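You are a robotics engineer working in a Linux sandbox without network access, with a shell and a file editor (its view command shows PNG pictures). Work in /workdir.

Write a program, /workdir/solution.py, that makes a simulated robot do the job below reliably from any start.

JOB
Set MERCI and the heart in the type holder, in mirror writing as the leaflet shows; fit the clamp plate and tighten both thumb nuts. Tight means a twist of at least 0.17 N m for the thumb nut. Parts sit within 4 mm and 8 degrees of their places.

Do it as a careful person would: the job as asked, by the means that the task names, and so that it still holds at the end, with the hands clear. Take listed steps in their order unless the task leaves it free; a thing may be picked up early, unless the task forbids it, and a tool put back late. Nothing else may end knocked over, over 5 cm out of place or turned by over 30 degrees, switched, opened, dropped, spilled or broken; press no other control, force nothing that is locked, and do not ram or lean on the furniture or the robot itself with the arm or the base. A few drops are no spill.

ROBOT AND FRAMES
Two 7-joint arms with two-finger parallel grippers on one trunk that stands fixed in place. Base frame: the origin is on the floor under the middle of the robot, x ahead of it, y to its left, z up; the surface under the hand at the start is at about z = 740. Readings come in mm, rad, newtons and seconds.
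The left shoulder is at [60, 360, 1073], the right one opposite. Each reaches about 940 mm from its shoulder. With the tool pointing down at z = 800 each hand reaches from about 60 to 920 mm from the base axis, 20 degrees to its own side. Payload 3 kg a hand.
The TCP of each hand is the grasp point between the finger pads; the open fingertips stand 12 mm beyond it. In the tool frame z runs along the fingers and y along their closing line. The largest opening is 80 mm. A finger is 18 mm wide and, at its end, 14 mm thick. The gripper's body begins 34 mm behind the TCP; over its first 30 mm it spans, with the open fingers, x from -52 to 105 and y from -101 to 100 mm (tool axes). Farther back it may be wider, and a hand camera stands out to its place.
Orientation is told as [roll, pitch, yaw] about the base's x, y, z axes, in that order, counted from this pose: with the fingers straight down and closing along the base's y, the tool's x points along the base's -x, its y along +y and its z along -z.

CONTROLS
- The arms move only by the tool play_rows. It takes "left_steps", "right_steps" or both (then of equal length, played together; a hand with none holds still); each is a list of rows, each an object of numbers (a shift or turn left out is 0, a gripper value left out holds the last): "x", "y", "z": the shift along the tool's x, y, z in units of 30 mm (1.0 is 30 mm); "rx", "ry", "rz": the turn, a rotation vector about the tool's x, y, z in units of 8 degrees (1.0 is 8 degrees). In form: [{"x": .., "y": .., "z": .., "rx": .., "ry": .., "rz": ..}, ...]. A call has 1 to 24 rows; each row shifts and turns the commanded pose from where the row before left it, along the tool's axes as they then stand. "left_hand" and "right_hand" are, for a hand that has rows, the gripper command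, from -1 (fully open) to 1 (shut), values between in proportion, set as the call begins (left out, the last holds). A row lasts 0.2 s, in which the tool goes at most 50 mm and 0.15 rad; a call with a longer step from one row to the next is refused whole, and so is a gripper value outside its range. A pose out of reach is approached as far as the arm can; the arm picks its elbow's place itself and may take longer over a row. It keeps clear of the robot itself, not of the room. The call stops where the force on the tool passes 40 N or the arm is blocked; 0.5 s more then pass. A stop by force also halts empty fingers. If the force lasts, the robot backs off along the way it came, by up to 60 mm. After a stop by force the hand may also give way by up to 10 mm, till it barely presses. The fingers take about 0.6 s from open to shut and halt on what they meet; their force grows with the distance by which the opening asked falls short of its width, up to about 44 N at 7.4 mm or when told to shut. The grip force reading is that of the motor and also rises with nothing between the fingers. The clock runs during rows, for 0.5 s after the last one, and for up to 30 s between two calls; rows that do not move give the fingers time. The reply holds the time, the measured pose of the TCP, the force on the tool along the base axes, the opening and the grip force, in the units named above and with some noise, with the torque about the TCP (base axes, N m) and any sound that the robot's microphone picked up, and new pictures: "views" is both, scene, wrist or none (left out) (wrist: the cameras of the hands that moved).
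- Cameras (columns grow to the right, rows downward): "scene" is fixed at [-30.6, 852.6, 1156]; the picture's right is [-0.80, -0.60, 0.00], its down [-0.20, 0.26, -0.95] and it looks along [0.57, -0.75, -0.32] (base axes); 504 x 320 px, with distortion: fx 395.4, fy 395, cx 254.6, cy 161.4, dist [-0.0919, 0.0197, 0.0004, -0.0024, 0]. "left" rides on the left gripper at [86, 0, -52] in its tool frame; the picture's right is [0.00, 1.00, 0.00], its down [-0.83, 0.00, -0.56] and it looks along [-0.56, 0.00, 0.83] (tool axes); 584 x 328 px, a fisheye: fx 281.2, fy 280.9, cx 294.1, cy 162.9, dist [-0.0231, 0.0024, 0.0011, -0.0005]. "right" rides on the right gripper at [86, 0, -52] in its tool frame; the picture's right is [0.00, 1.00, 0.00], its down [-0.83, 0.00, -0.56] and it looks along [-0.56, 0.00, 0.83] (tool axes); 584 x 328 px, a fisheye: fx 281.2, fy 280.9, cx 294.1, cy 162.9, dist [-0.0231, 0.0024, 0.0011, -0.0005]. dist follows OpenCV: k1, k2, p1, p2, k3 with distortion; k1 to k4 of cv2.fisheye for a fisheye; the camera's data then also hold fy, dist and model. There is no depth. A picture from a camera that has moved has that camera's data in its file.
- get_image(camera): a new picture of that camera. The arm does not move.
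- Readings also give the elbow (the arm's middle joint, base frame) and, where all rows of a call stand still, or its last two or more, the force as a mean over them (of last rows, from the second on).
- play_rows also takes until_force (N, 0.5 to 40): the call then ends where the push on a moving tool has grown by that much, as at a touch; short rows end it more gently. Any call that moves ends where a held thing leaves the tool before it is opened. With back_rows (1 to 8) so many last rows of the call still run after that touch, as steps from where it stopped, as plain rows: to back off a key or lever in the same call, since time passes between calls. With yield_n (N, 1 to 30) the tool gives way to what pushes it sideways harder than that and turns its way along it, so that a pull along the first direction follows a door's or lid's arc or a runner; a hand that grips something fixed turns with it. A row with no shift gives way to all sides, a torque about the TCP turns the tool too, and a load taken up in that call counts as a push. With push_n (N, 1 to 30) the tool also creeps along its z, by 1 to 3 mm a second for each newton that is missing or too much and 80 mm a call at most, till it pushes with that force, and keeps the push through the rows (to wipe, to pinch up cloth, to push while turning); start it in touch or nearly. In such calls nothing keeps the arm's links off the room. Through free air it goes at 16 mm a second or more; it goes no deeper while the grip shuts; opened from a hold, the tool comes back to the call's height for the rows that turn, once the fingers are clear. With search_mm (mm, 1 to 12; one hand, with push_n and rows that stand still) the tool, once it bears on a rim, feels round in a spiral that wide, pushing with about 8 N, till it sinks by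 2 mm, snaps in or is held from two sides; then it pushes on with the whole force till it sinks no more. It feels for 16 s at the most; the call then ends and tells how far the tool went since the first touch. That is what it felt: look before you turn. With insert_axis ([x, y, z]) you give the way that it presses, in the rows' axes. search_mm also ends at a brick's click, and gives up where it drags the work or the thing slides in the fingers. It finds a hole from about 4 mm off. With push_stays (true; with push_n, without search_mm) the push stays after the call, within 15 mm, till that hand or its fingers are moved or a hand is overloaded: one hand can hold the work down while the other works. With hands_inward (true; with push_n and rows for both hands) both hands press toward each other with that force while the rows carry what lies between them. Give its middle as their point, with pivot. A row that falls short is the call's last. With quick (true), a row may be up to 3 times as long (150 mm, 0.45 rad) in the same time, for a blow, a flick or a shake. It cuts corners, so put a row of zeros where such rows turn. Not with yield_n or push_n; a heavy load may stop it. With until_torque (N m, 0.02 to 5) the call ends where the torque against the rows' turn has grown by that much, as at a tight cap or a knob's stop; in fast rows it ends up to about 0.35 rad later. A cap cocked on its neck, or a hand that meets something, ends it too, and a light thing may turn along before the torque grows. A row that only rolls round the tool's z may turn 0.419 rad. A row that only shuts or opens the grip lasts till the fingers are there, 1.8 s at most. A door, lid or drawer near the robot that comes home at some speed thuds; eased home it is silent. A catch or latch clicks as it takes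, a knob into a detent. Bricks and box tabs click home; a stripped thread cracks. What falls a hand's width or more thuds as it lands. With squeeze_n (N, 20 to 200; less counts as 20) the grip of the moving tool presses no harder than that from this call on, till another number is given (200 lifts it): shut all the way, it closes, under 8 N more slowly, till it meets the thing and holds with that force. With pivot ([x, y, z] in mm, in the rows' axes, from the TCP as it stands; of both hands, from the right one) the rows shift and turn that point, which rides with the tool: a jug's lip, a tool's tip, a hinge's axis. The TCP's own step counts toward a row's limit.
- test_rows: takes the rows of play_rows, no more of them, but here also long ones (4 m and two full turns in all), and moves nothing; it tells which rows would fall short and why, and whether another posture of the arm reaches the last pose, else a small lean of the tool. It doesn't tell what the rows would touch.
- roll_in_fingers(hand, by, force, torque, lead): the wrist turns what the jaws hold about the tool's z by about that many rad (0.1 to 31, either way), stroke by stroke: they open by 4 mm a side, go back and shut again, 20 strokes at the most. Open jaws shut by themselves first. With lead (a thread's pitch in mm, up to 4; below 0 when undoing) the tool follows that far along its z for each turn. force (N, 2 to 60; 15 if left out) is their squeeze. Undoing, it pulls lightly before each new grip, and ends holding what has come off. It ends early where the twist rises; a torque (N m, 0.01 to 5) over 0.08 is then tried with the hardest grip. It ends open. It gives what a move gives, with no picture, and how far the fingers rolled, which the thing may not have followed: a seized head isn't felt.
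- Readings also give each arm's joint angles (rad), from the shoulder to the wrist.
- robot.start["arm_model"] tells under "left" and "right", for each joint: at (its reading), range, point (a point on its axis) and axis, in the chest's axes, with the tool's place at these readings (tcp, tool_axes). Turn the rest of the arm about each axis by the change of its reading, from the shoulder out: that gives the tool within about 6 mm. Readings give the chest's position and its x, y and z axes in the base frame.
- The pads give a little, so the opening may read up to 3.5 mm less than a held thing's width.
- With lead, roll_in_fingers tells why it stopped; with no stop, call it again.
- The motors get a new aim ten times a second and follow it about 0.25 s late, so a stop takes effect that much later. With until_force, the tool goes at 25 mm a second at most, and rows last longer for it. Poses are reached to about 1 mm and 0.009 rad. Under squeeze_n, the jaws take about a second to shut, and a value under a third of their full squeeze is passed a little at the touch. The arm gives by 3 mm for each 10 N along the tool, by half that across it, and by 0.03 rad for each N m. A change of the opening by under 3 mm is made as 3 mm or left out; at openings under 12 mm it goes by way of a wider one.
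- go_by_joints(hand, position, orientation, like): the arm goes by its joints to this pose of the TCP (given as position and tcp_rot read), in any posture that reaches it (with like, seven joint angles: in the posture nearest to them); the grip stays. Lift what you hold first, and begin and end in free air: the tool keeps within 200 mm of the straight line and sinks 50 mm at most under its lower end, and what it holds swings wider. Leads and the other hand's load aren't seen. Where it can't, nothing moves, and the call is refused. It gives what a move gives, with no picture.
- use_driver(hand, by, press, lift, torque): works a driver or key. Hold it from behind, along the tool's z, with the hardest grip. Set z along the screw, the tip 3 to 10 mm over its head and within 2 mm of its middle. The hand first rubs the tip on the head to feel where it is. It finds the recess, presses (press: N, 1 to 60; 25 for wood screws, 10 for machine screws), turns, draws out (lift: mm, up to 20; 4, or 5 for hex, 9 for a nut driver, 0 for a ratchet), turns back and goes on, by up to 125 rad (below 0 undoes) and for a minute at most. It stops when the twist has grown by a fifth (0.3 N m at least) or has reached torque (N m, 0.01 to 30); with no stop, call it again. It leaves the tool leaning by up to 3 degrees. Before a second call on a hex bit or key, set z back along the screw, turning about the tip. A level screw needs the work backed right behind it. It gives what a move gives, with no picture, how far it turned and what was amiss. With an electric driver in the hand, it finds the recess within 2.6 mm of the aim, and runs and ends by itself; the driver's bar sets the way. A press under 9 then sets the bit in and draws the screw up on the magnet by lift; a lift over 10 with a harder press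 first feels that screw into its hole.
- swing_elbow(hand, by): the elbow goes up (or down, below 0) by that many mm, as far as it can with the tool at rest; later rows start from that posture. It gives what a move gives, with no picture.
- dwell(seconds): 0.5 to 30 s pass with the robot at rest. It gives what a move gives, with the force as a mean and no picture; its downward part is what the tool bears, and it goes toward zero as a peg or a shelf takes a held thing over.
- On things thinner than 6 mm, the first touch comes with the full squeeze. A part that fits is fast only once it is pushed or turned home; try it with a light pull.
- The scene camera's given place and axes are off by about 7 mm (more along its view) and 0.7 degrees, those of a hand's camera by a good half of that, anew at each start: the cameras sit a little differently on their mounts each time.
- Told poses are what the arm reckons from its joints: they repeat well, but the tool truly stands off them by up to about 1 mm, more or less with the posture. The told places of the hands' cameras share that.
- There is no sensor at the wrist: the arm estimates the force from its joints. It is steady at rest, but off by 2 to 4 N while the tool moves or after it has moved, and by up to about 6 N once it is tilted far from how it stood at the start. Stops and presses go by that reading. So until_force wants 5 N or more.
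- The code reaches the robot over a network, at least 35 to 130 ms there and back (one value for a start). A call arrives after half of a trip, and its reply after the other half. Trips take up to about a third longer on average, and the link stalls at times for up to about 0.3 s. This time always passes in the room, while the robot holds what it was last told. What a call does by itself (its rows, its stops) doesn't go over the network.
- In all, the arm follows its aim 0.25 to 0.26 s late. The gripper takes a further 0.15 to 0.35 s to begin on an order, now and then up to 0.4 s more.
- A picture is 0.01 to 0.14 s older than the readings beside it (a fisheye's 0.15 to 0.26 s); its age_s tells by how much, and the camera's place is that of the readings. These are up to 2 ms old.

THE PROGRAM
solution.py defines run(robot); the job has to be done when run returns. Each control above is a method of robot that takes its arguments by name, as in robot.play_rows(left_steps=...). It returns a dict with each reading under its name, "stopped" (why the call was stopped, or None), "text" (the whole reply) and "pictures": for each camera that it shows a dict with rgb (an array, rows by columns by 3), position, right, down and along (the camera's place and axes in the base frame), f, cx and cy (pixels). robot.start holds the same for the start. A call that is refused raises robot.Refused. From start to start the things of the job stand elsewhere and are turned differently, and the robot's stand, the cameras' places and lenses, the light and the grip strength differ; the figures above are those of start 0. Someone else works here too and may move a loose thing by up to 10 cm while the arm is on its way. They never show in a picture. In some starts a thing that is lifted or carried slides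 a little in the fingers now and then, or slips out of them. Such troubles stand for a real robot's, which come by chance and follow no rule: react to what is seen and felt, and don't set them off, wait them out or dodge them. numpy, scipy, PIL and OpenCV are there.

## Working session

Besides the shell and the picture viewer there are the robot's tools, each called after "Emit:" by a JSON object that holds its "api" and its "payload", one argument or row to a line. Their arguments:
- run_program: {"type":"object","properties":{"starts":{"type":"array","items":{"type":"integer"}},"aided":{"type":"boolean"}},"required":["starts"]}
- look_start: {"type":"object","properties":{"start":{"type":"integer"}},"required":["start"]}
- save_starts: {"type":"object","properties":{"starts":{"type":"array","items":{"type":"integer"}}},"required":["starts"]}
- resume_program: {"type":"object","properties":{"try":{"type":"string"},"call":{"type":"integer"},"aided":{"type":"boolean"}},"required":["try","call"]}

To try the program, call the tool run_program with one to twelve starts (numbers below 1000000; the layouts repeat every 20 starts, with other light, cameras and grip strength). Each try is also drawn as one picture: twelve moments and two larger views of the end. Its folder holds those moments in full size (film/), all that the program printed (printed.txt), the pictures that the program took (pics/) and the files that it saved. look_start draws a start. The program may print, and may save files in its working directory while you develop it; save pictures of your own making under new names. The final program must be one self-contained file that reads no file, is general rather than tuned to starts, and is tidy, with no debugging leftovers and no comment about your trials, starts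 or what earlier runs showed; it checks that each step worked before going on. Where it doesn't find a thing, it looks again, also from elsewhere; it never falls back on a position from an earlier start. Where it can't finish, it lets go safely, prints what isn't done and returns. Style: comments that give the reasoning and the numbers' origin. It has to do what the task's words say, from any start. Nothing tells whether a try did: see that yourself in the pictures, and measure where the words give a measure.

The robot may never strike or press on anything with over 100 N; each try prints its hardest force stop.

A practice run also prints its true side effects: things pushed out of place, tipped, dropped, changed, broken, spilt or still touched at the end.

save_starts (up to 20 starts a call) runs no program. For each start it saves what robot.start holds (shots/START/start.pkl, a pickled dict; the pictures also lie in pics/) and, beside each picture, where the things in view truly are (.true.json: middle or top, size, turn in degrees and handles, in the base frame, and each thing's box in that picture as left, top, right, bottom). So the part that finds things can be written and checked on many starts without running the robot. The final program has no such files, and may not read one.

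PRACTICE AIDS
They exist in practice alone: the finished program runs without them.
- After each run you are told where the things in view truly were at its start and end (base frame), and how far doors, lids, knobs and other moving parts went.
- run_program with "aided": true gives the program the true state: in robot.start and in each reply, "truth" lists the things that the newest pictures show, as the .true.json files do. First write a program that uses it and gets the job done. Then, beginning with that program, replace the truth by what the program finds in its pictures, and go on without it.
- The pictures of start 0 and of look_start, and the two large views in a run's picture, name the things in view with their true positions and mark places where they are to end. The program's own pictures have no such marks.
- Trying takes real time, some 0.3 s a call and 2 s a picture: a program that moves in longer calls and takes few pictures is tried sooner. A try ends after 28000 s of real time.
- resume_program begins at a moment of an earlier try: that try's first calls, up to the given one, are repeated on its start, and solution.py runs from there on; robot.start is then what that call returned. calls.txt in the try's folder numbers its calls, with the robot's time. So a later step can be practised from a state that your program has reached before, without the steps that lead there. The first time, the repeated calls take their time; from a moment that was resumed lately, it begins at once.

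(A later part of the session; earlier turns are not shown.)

View /workdir/pics/m1.png

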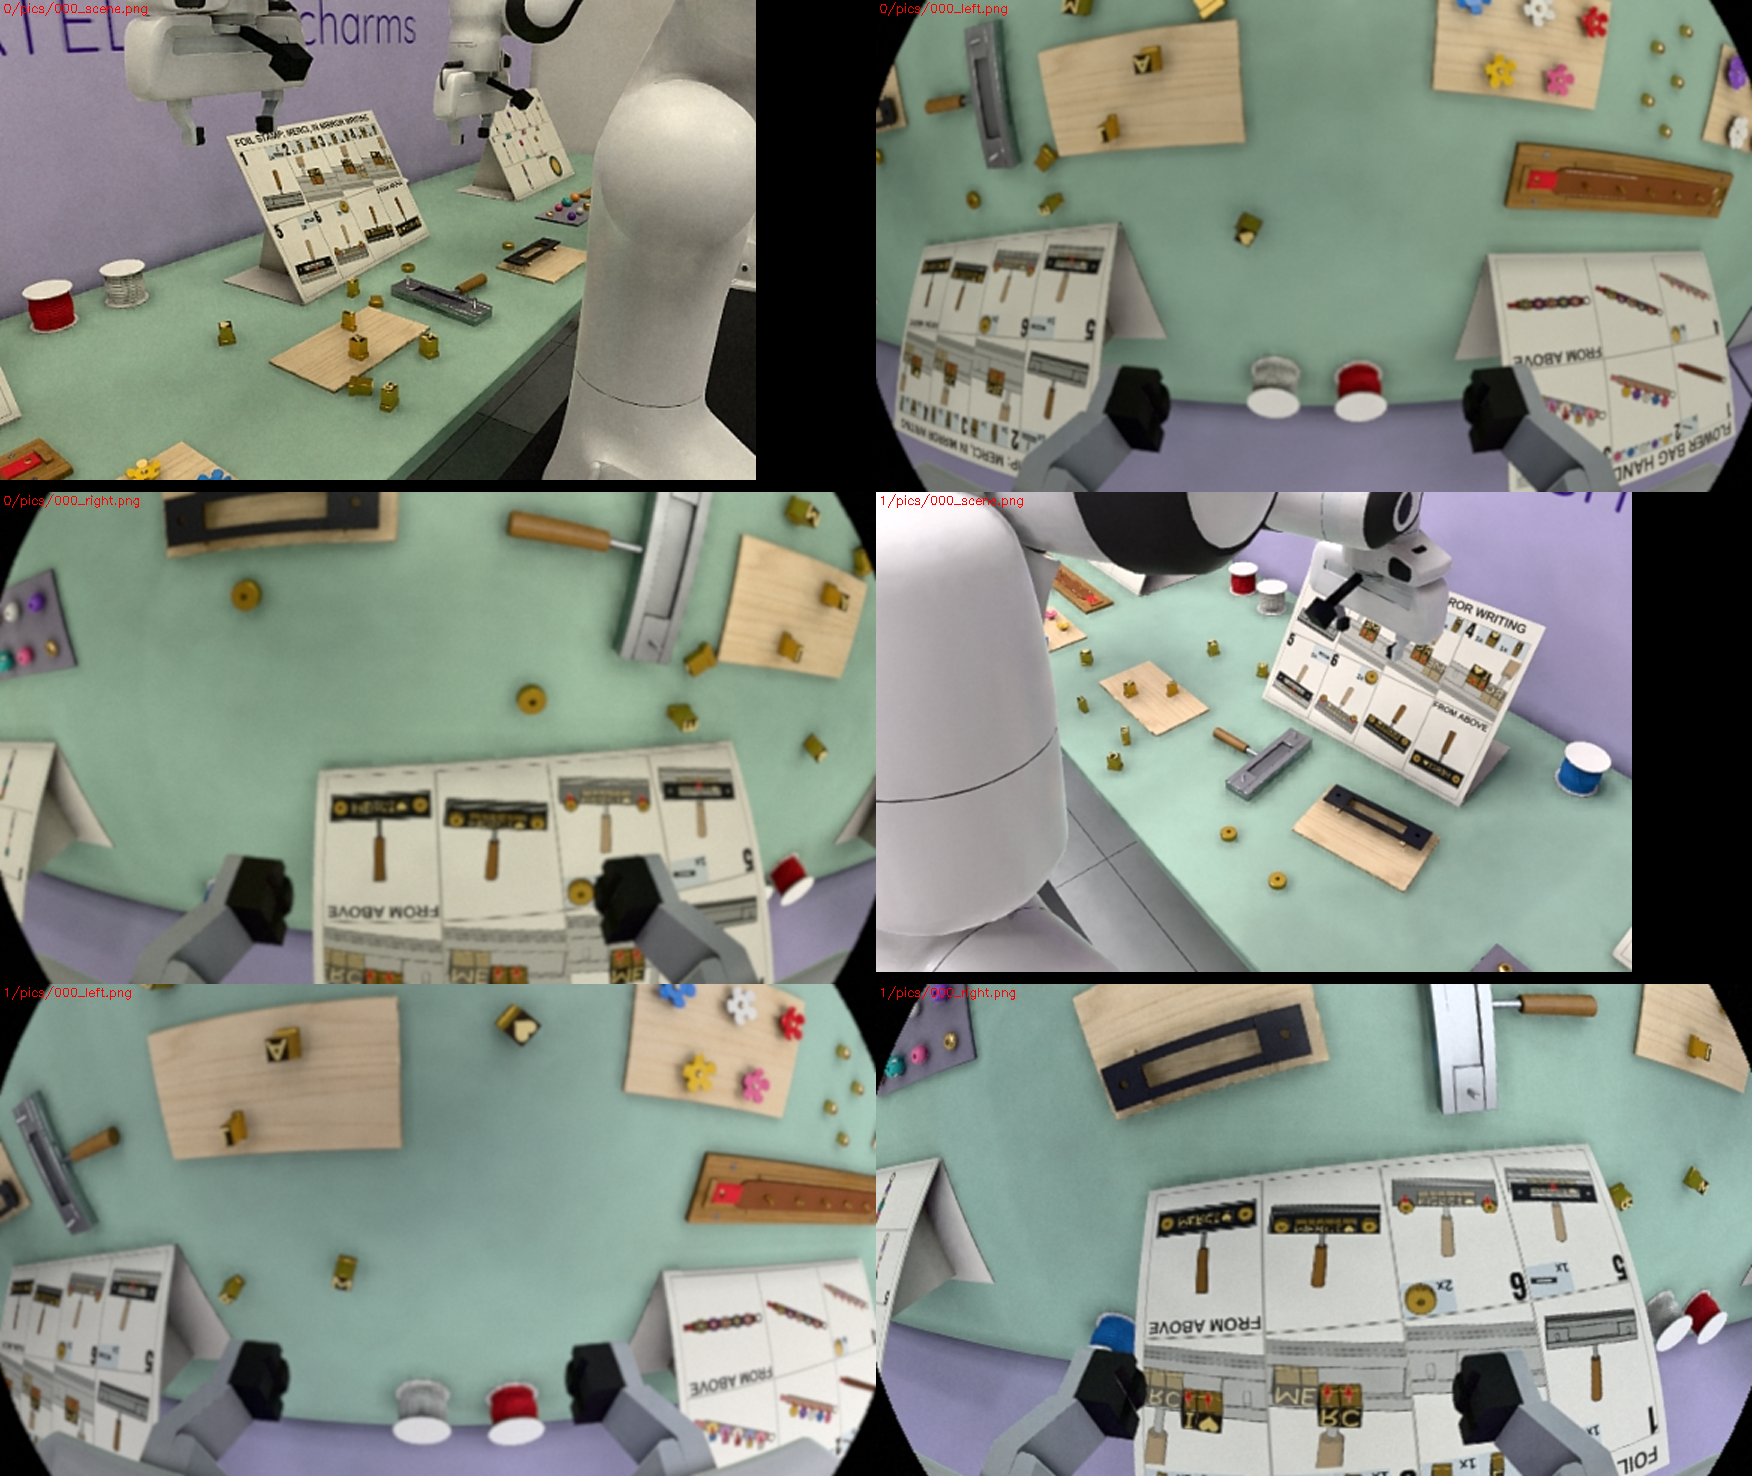

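View /workdir/pics/m2.png

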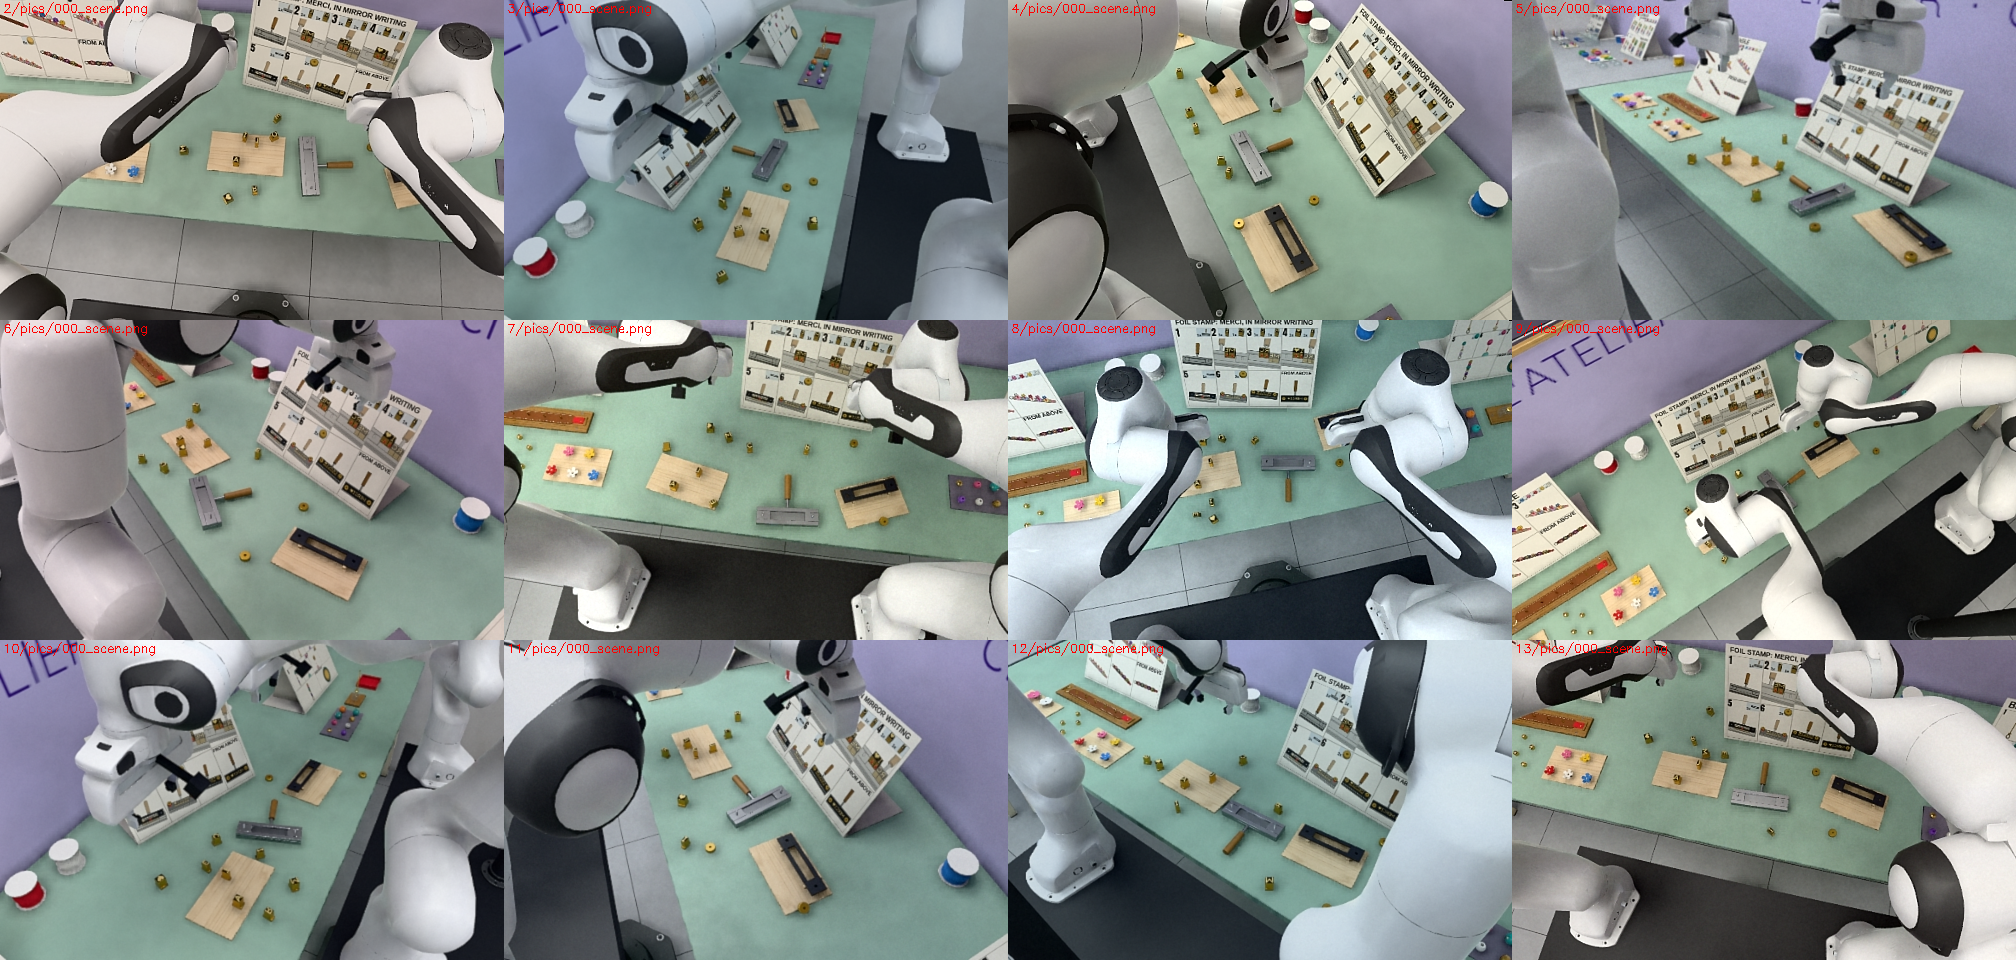

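```bash
cd /workdir; cat > dev/base.py <<'E'
import numpy as np, cv2, pickle, math
from scipy.spatial.transform import Rotation as Rot
R0=np.diag([-1.,1.,-1.])
def rpy2R(r): return Rot.from_euler('xyz',r).as_matrix()@R0
def R2rpy(R): return Rot.from_matrix(R@R0).as_euler('xyz')
def Rz(a): return Rot.from_euler('z',a).as_matrix()
def Ry(a): return Rot.from_euler('y',a).as_matrix()
def Rx(a): return Rot.from_euler('x',a).as_matrix()
def down(yaw,pitch=0,roll=0): return Rz(yaw)@Ry(pitch)@Rx(roll)@R0
CAM=np.array([86.,0,-52]); CAMDIR=np.array([-0.563,0,0.8265])
class Arm:
    def __init__(s,robot,side):
        s.robot=robot; s.side=side; s.last=robot.start; s.n=0
    def pose(s):
        return np.array(s.last[s.side+'_position']),rpy2R(s.last[s.side+'_tcp_rot'])
    def rows(s,p0,Ra,p1,Rb,step=45.,turn=0.14,n=None):
        rv=Rot.from_matrix(Ra.T@Rb).as_rotvec()
        if n is None: n=max(1,int(np.ceil(np.linalg.norm(p1-p0)/step)),int(np.ceil(np.linalg.norm(rv)/turn)))
        out=[];R=Ra
        for i in range(n):
            d=R.T@(p1-p0)/n/30; r=rv/n/np.radians(8)
            out.append(dict(x=d[0],y=d[1],z=d[2],rx=r[0],ry=r[1],rz=r[2]))
            R=R@Rot.from_rotvec(rv/n).as_matrix()
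        return [{k:float(v) for k,v in r.items()} for r in out]
    def play(s,rows,grip=None,**kw):
        for i in range(0,len(rows),24):
            a={s.side+'_steps':rows[i:i+24]}
            if grip is not None: a[s.side+'_hand']=float(np.clip(1-grip/40,-1,1))
            k=dict(kw)
            if i+24<len(rows): k.pop('views',None)
            s.last=s.robot.play_rows(**a,**k)
            if s.last['stopped']: print('stopped',s.last['stopped']); break
        return s.last
    def move(s,p,R,step=45.,turn=0.14,still=0,**kw):
        p0,Ra=s.pose()
        r=s.play(s.rows(p0,Ra,np.array(p,float),R,step,turn)+[{}]*still,**kw)
        p1,Rb=s.pose()
        print(s.side,'to',np.round(p,1),'err',np.round(p1-p,1),np.round(np.degrees(Rot.from_matrix(Rb@R.T).as_rotvec()),2),'t',r['t'],'F',r[s.side+'_ft_force'])
        return r
    def look(s,target,dist,R,name,**kw):
        p=np.array(target)-R@(CAM+dist*CAMDIR)
        return s.shot(p,R,name,**kw)
    def shot(s,p,R,name,**kw):
        r=s.move(p,R,still=2,views='wrist',**kw)
        pickle.dump(r,open(name+'.pkl','wb'))
        return r
E
cat > dev/ex1.py <<'E'
def run(robot):
    L=Arm(robot,'left'); Rr=Arm(robot,'right')
    print([a for a in dir(robot) if not a.startswith('_')])
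    # leaflet of start 1 at 785,-104
    yaw=np.radians(8)
    R=down(yaw,np.radians(-30))
    Rr.move([500,-150,1020],R)
    Rr.shot([560,-135,990],R,'a0')
    print(Rr.last['text'])
    k=0
    for dy in (-150,-50,50,150):
        for (dx,z) in ((-135,950),(-190,835)):
            p=np.array([785,-104,0])+Rz(yaw)@np.array([dx+35,dy,z+25])
            Rr.shot(p,R,'b%d'%k);k+=1
    Rr.move([500,-100,950],down(0))
    Rr.shot([544,-11,860],down(0),'c0')
    Rr.shot([544,-11,860],down(np.radians(100)),'c1')
    Rr.shot([544,0,810],down(np.radians(100)),'c2')
    Rr.shot([544,-11,850],down(np.radians(-80)),'c3')
    Rr.shot([544,-11,850],down(np.radians(10)),'c4')
    Rr.shot([575,-258,850],down(np.radians(10)),'c5')
    Rr.shot([575,-258,800],down(np.radians(10)),'c6')
    Rr.shot([408,-244,790],down(np.radians(10)),'c7')
    L.shot([474,261,850],down(0),'d0')
    L.shot([474,261,800],down(0),'d1')
    L.shot([465,426,800],down(0),'d2')
    L.shot([400,152,800],down(0),'d3')
E
cat dev/base.py dev/ex1.py > solution.py
```

```text
(no output)
```

Emit:
{"api": "run_program", "payload": {
  "starts": [1],
  "aided": true
}}

```text
start 1: the program ran to its end; ended at 43 s after 24 calls; force stops 0; side effects: none; picture: runs/003_start1/film.png
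truly, at the start (base frame, mm): type holder middle [544.0, -11.0, 757.0], turned 10.0 degrees; heart stamp middle [465.0, 426.0, 754.0], turned -38.0 degrees; letter i stamp middle [383.0, 284.0, 754.0], turned -177.0 degrees; letter c stamp middle [352.0, 106.0, 754.0], turned 37.0 degrees; letter r stamp middle [714.0, 151.0, 754.0], turned -150.0 degrees; letter e stamp middle [400.0, 152.0, 754.0], turned -31.0 degrees; letter m stamp middle [687.0, 282.0, 754.0], turned 74.0 degrees; clamp plate middle [595.0, -258.0, 756.0], turned -77.0 degrees; thumb nut middle [408.0, -134.0, 746.0], turned -173.0 degrees; thumb nut middle [408.0, -244.0, 746.0], turned -163.0 degrees; letter a stamp middle [474.0, 261.0, 760.0], turned -90.0 degrees; leaflet middle [785.0, -104.0, 873.0], turned -82.0 degrees; letter l stamp middle [536.0, 209.0, 760.0], turned -90.0 degrees; type board middle [505.0, 235.0, 743.0], turned -90.0 degrees; clamp rest middle [566.0, -265.0, 747.0], turned -77.0 degrees; small flower middle [417.0, 543.0, 758.0], turned -56.0 degrees
truly, at the end (base frame, mm): type holder middle [544.0, -11.0, 757.0], turned 10.0 degrees; heart stamp middle [465.0, 426.0, 754.0], turned -38.0 degrees; letter i stamp middle [383.0, 284.0, 754.0], turned -177.0 degrees; letter c stamp middle [352.0, 106.0, 754.0], turned 37.0 degrees; letter r stamp middle [714.0, 151.0, 754.0], turned -150.0 degrees; letter e stamp middle [400.0, 152.0, 754.0], turned -31.0 degrees; letter m stamp middle [687.0, 282.0, 754.0], turned 74.0 degrees; clamp plate middle [595.0, -258.0, 756.0], turned -77.0 degrees; thumb nut middle [408.0, -134.0, 746.0], turned -173.0 degrees; thumb nut middle [408.0, -244.0, 746.0], turned -163.0 degrees; letter a stamp middle [474.0, 261.0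, 760.0], turned -90.0 degrees; type board middle [505.0, 235.0, 743.0], turned -90.0 degrees; letter l stamp middle [536.0, 209.0, 760.0], turned -90.0 degrees; leaflet middle [785.0, -104.0, 873.0], turned -82.0 degrees; clamp rest middle [566.0, -265.0, 747.0], turned -77.0 degrees
ft_elbow: [96.1, 361.0, 1398.0]
right_position: [559.9, -135.4, 989.3]
right_tcp_rot: [0.002, -0.515, 0.142]
right_ft_force: [-3.1, -0.4, 0.0]
right_mean force: [-2.52, -0.45, -0.51]
right_moment: [0.03, -0.1, -0.11]
right_finger_gap: 79.9
right_finger_force: 0.1
right_joint angles: [0.079, -0.01, 0.297, 2.485, -0.602, 0.197, 0.798]
right_elbow: [133.1, -330.1, 1390.0]
right joints allow a turn about the tool's z of: [1.222, -4.363]
chest position: [0.1, 0.2, 1072.9]
chest axes: [[1.0, 0.0, -0.0001], [0.0, 1.0, 0.0], [0.0001, 0.0, 1.0]]
right to [ 706.8 -266.5  975. ] err [-0.5 -0.8 -0.1] [-0.1  -0.04 -0.04] t 4.8 F [-0.6, -1.2, 0.5]
right to [ 652.4 -274.1  860. ] err [0.3 0.5 1. ] [-0.09 -0.09 -0.15] t 6.4 F [-1.1, -0.6, -0.9]
right to [ 692.9 -167.4  975. ] err [0.1 0.3 0.3] [-0.1  -0.04 -0.04] t 8.2 F [-2.5, -0.3, -0.6]
right to [ 638.5 -175.1  860. ] err [-0.2 -0.  -0.4] [-0.1  -0.04 -0.04] t 9.8 F [-1.3, -0.6, -0.8]
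right to [679.  -68.4 975. ] err [0.7 0.1 0.7] [-0.1  -0.04 -0.04] t 11.7 F [-2.0, -0.2, -0.9]
right to [624.5 -76.1 860. ] err [-0.6  0.6 -0.1] [ 0.2   0.35 -0.07] t 13.3 F [-0.2, -0.6, -2.3]
right to [665.1  30.6 975. ] err [-0.8 -0.1  0.1] [ 0.24 -0.28 -0.09] t 15.1 F [-1.4, -2.2, -1.3]
right to [610.6  23.  860. ] err [ 0.5 -1.2  0.1] [ 0.   -0.02  0.42] t 16.8 F [-1.5, -0.3, -1.9]
right to [ 500 -100  950] err [-1.1  1.4  0.3] [ 0.29 -0.11  0.  ] t 18.5 F [0.1, -0.4, -0.8]
right to [544 -11 860] err [ 0.5 -1.  -0.4] [-0.23  0.29  0.  ] t 20.1 F [1.0, -2.2, -1.9]
right to [544 -11 860] err [ 0.1 -0.5 -0.6] [-0.23 -0.33 -0.3 ] t 23.7 F [0.0, -1.8, -1.7]
right to [544   0 810] err [-0.3  0.7  0.1] [-0.13  0.09  0.21] t 25.1 F [-1.7, -1.4, -1.0]
right to [544 -11 850] err [ 0.2 -0.4 -0.8] [-0.04  0.23 -0.21] t 31.3 F [-1.1, -3.7, -0.6]
right to [544 -11 850] err [ 0.5 -1.2 -0.6] [  0.24   0.15 -82.59] t 32.8 F [2.2, -0.6, -1.0]
right to [ 575 -258  850] err [-30.6 245.8  -0.7] [  0.24   0.15 -82.59] t 33.6 F [2.3, -0.6, -0.8]
right to [ 575 -258  800] err [-30.6 245.8  49.3] [  0.24   0.15 -82.59] t 34.4 F [2.3, -0.7, -0.9]
right to [ 408 -244  790] err [136.4 231.9  59.3] [  0.24   0.15 -82.59] t 35.3 F [2.3, -0.6, -0.8]
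left to [474 261 850] err [-0.8  0.1 -0.1] [0. 0. 0.] t 37.3 F [0.4, -0.6, 0.6]
left to [474 261 800] err [ 0.3 -0.2  0.3] [0. 0. 0.] t 38.7 F [1.4, -0.5, 0.2]
left to [465 426 800] err [-0.1  1.1 -0.2] [0. 0. 0.] t 40.5 F [1.1, -1.2, -0.4]
left to [400 152 800] err [ 0.3 -1.  -0.2] [0. 0. 0.] t 42.9 F [0.2, 0.5, -0.1]
```

```bash
cd /workdir; ls runs/003_start1 runs/003_start1/pics; head -20 runs/003_start1/printed.txt; cat runs/003_start1/calls.txt; python3 - <<'E'
import pickle,glob
for n in ('c2','c3','c4','c5'):
    f=glob.glob(f'**/{n}.pkl',recursive=True)
    d=pickle.load(open(f[0],'rb')); print(f); print(d['text']); print(list(d.keys()))
E
```

```text
runs/003_start1:
a0.pkl
b0.pkl
b1.pkl
b2.pkl
b3.pkl
b4.pkl
b5.pkl
b6.pkl
b7.pkl
c0.pkl
c1.pkl
c2.pkl
c3.pkl
c4.pkl
c5.pkl
c6.pkl
c7.pkl
calls.txt
d0.pkl
d1.pkl
d2.pkl
d3.pkl
film
film.png
pics
printed.txt
solution.py

runs/003_start1/pics:
000_left.json
000_left.png
000_right.json
000_right.png
000_scene.json
000_scene.png
002_right.json
002_right.png
003_right.json
003_right.png
004_right.json
004_right.png
006_right.json
006_right.png
007_right.json
007_right.png
008_right.json
008_right.png
010_right.json
010_right.png
011_right.json
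011_right.png
012_right.json
012_right.png
015_right.json
015_right.png
016_right.json
016_right.png
018_right.json
018_right.png
021_right.json
021_right.png
022_right.json
022_right.png
023_right.json
023_right.png
024_right.json
024_right.png
025_right.json
025_right.png
026_left.json
026_left.png
028_left.json
028_left.png
029_left.json
029_left.png
030_left.json
030_left.png
['Refused', 'start']
right to [ 500 -150 1020] err [ 0.  -0.2  0.1] [ 0.06 -0.42  0.02] t 1.4 F [0.0, 0.5, -2.3]
right to [ 560 -135  990] err [-0.1 -0.4 -0.7] [0.03 0.5  0.19] t 2.8 F [-3.1, -0.4, 0.0]
t: 2.8
left_position: [523.5, 367.4, 992.5]
left_tcp_rot: [0.0, 0.0, 0.0]
left_ft_force: [1.1, -0.1, -0.1]
left_mean force: [1.22, 0.09, -0.14]
left_moment: [0.05, 0.11, 0.0]
left_finger_gap: 79.9
left_finger_force: 0.1
left_joint angles: [-0.016, -0.145, 0.0, 2.456, 0.0, 0.831, -0.016]
left_elbow: [96.1, 361.0, 1398.0]
right_position: [559.9, -135.4, 989.3]
right_tcp_rot: [0.002, -0.515, 0.142]
right_ft_force: [-3.1, -0.4, 0.0]
right_mean force: [-2.52, -0.45, -0.51]
right_moment: [0.03, -0.1, -0.11]
right_finger_gap: 79.9
right_finger_force: 0.1
1 1.4 s play_rows
2 2.8 s play_rows
3 4.8 s play_rows
4 6.4 s play_rows
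5 8.2 s play_rows
6 9.8 s play_rows
7 11.7 s play_rows
8 13.3 s play_rows
9 15.1 s play_rows
10 16.8 s play_rows
11 18.5 s play_rows
12 20.1 s play_rows
13 23.7 s play_rows
14 25.1 s play_rows
15 30.5 s play_rows
16 31.3 s play_rows
17 32.8 s play_rows
18 33.6 s play_rows
19 34.4 s play_rows
20 35.3 s play_rows
21 37.3 s play_rows
22 38.7 s play_rows
23 40.5 s play_rows
24 42.9 s play_rows
['runs/003_start1/c2.pkl']
t: 25.1
left_position: [523.4, 367.2, 992.6]
left_tcp_rot: [0.0, 0.0, 0.0]
left_ft_force: [0.3, 0.1, -0.4]
left_mean force: [0.41, 0.1, -0.45]
left_moment: [-0.09, 0.05, -0.06]
left_finger_gap: 79.9
left_finger_force: 0.0
left_joint angles: [-0.016, -0.145, 0.0, 2.456, 0.0, 0.831, -0.016]
left_elbow: [95.9, 360.9, 1398.0]
right_position: [543.7, 0.7, 810.1]
right_tcp_rot: [0.002, 0.002, 1.749]
right_ft_force: [-1.7, -1.4, -1.0]
right_mean force: [-1.36, -1.25, -1.15]
right_moment: [0.1, -0.2, -0.03]
right_finger_gap: 79.9
right_finger_force: 0.1
right_joint angles: [0.234, 0.614, 0.407, 1.991, -0.405, 0.616, -0.841]
right_elbow: [290.0, -271.9, 1287.0]
right joints allow a turn about the tool's z of: [3.84, -3.142]
chest position: [0.0, 0.2, 1072.9]
chest axes: [[1.0, 0.0, 0.0], [0.0, 1.0, 0.0], [0.0, 0.0, 1.0]]
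['stopped', 'text', 't', 'left_position', 'left_tcp_rot', 'left_ft_force', 'left_mean force', 'left_moment', 'left_finger_gap', 'left_finger_force', 'left_joint angles', 'left_elbow', 'right_position', 'right_tcp_rot', 'right_ft_force', 'right_mean force', 'right_moment', 'right_finger_gap', 'right_finger_force', 'right_joint angles', 'right_elbow', "right joints allow a turn about the tool's z of", 'chest position', 'chest axes', 'truth', 'pictures']
['runs/003_start1/c3.pkl']
t: 31.3
left_position: [523.2, 367.3, 992.6]
left_tcp_rot: [0.0, 0.0, 0.0]
left_ft_force: [0.3, -1.7, -0.3]
left_mean force: [0.31, -1.71, -0.26]
left_moment: [0.18, 0.17, -0.11]
left_finger_gap: 79.9
left_finger_force: 0.0
left_joint angles: [-0.016, -0.145, 0.0, 2.456, 0.0, 0.831, -0.016]
left_elbow: [96.1, 360.9, 1397.9]
right_position: [544.2, -11.4, 849.2]
right_tcp_rot: [-0.004, 0.0, -1.4]
right_ft_force: [-1.1, -3.7, -0.6]
right_mean force: [-1.1, -3.71, -0.65]
right_moment: [0.23, 0.01, 0.06]
right_finger_gap: 79.9
right_finger_force: 0.1
right_joint angles: [-0.387, 0.908, 1.103, 1.967, -1.018, 0.97, -3.644]
right_elbow: [340.0, -394.0, 1237.8]
right joints allow a turn about the tool's z of: [6.283, 0.0]
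chest position: [0.0, 0.2, 1072.9]
chest axes: [[1.0, 0.0, 0.0], [0.0, 1.0, 0.0], [0.0, 0.0, 1.0]]
['stopped', 'text', 't', 'left_position', 'left_tcp_rot', 'left_ft_force', 'left_mean force', 'left_moment', 'left_finger_gap', 'left_finger_force', 'left_joint angles', 'left_elbow', 'right_position', 'right_tcp_rot', 'right_ft_force', 'right_mean force', 'right_moment', 'right_finger_gap', 'right_finger_force', 'right_joint angles', 'right_elbow', "right joints allow a turn about the tool's z of", 'chest position', 'chest axes', 'truth', 'pictures']
['runs/003_start1/c4.pkl']
t: 32.8
left_position: [523.5, 366.9, 992.7]
left_tcp_rot: [0.0, 0.0, 0.0]
left_ft_force: [1.0, -0.4, -0.1]
left_moment: [-0.01, 0.17, 0.06]
left_finger_gap: 79.9
left_finger_force: 0.0
left_joint angles: [-0.016, -0.145, 0.002, 2.456, 0.0, 0.831, -0.016]
left_elbow: [95.9, 360.0, 1397.9]
right_position: [544.5, -12.2, 849.4]
right_tcp_rot: [0.002, 0.004, -1.267]
right_ft_force: [2.2, -0.6, -1.0]
right_moment: [-0.03, 0.26, -0.04]
right_finger_gap: 79.9
right_finger_force: 0.0
right_joint angles: [-0.559, 1.473, 1.482, 1.939, -1.511, 1.449, -3.644]
right_elbow: [371.0, -456.8, 1096.1]
right hand out of reach, approached as far as the arm can: row 2 (row 2: joint 7 at its end (1 is at the shoulder); short by 0.0 mm and 0.14 rad)
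right joints allow a turn about the tool's z of: [5.76, 0.0]
chest position: [0.1, 0.2, 1072.9]
chest axes: [[1.0, -0.0001, 0.0], [0.0001, 1.0, 0.0], [0.0, 0.0, 1.0]]
['stopped', 'text', 't', 'left_position', 'left_tcp_rot', 'left_ft_force', 'left_moment', 'left_finger_gap', 'left_finger_force', 'left_joint angles', 'left_elbow', 'right_position', 'right_tcp_rot', 'right_ft_force', 'right_moment', 'right_finger_gap', 'right_finger_force', 'right_joint angles', 'right_elbow', 'right hand out of reach, approached as far as the arm can', "right joints allow a turn about the tool's z of", 'chest position', 'chest axes', 'truth', 'pictures']
['runs/003_start1/c5.pkl']
t: 33.6
left_position: [523.4, 367.0, 992.6]
left_tcp_rot: [0.0, 0.0, 0.0]
left_ft_force: [0.9, -0.4, 0.0]
left_moment: [0.0, 0.17, 0.06]
left_finger_gap: 79.9
left_finger_force: 0.1
left_joint angles: [-0.016, -0.145, 0.002, 2.456, 0.0, 0.831, -0.016]
left_elbow: [95.9, 360.0, 1397.9]
right_position: [544.4, -12.2, 849.3]
right_tcp_rot: [0.002, 0.004, -1.267]
right_ft_force: [2.3, -0.6, -0.8]
right_moment: [-0.04, 0.27, -0.03]
right_finger_gap: 79.9
right_finger_force: 0.0
right_joint angles: [-0.559, 1.473, 1.482, 1.937, -1.511, 1.449, -3.644]
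right_elbow: [370.9, -457.2, 1096.9]
right hand out of reach, approached as far as the arm can: row 1 (row 1: joint 7 at its end (1 is at the shoulder); short by 23.0 mm and 0.14 rad)
right joints allow a turn about the tool's z of: [5.76, 0.0]
chest position: [0.0, 0.2, 1072.9]
chest axes: [[1.0, 0.0, 0.0], [0.0, 1.0, 0.0], [0.0, 0.0, 1.0]]
['stopped', 'text', 't', 'left_position', 'left_tcp_rot', 'left_ft_force', 'left_moment', 'left_finger_gap', 'left_finger_force', 'left_joint angles', 'left_elbow', 'right_position', 'right_tcp_rot', 'right_ft_force', 'right_moment', 'right_finger_gap', 'right_finger_force', 'right_joint angles', 'right_elbow', 'right hand out of reach, approached as far as the arm can', "right joints allow a turn about the tool's z of", 'chest position', 'chest axes', 'truth', 'pictures']
```

View /workdir/runs/003_start1/film.png

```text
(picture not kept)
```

```bash
cd /workdir; cat > dev/pm.py <<'E'
import sys,cv2,numpy as np,pickle
# usage: pm.py out scale cols rot180 pkl...
out=sys.argv[1]; sc=float(sys.argv[2]); cols=int(sys.argv[3]); rot=int(sys.argv[4]); fs=sys.argv[5:]
ims=[]
for f in fs:
    d=pickle.load(open(f,'rb'))
    ps=d['pictures'].values() if 'pictures' in d else [d]
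    for p in ps:
        im=np.ascontiguousarray(p['rgb'][:,:,::-1])
        if rot: im=im[::-1,::-1].copy()
        im=cv2.resize(im,None,fx=sc,fy=sc,interpolation=cv2.INTER_CUBIC)
        cv2.putText(im,f.split('/')[-1],(3,12),0,0.4,(0,0,255),1)
        ims.append(im)
h=max(i.shape[0] for i in ims); w=max(i.shape[1] for i in ims)
rows=(len(ims)+cols-1)//cols
M=np.zeros((rows*h,cols*w,3),np.uint8)
for k,i in enumerate(ims): M[k//cols*h:k//cols*h+i.shape[0],k%cols*w:k%cols*w+i.shape[1]]=i
cv2.imwrite(out,M)
E
r=runs/003_start1; python3 dev/pm.py pics/m1.png 1.6 2 1 $r/b{6,4,2,0}.pkl; python3 dev/pm.py pics/m2.png 1.6 2 1 $r/b{7,5,3,1}.pkl;python3 dev/pm.py pics/m3.png 1.6 2 0 $r/c{0,1,2,3}.pkl $r/d{1,2}.pkl
```

```text
(no output)
```

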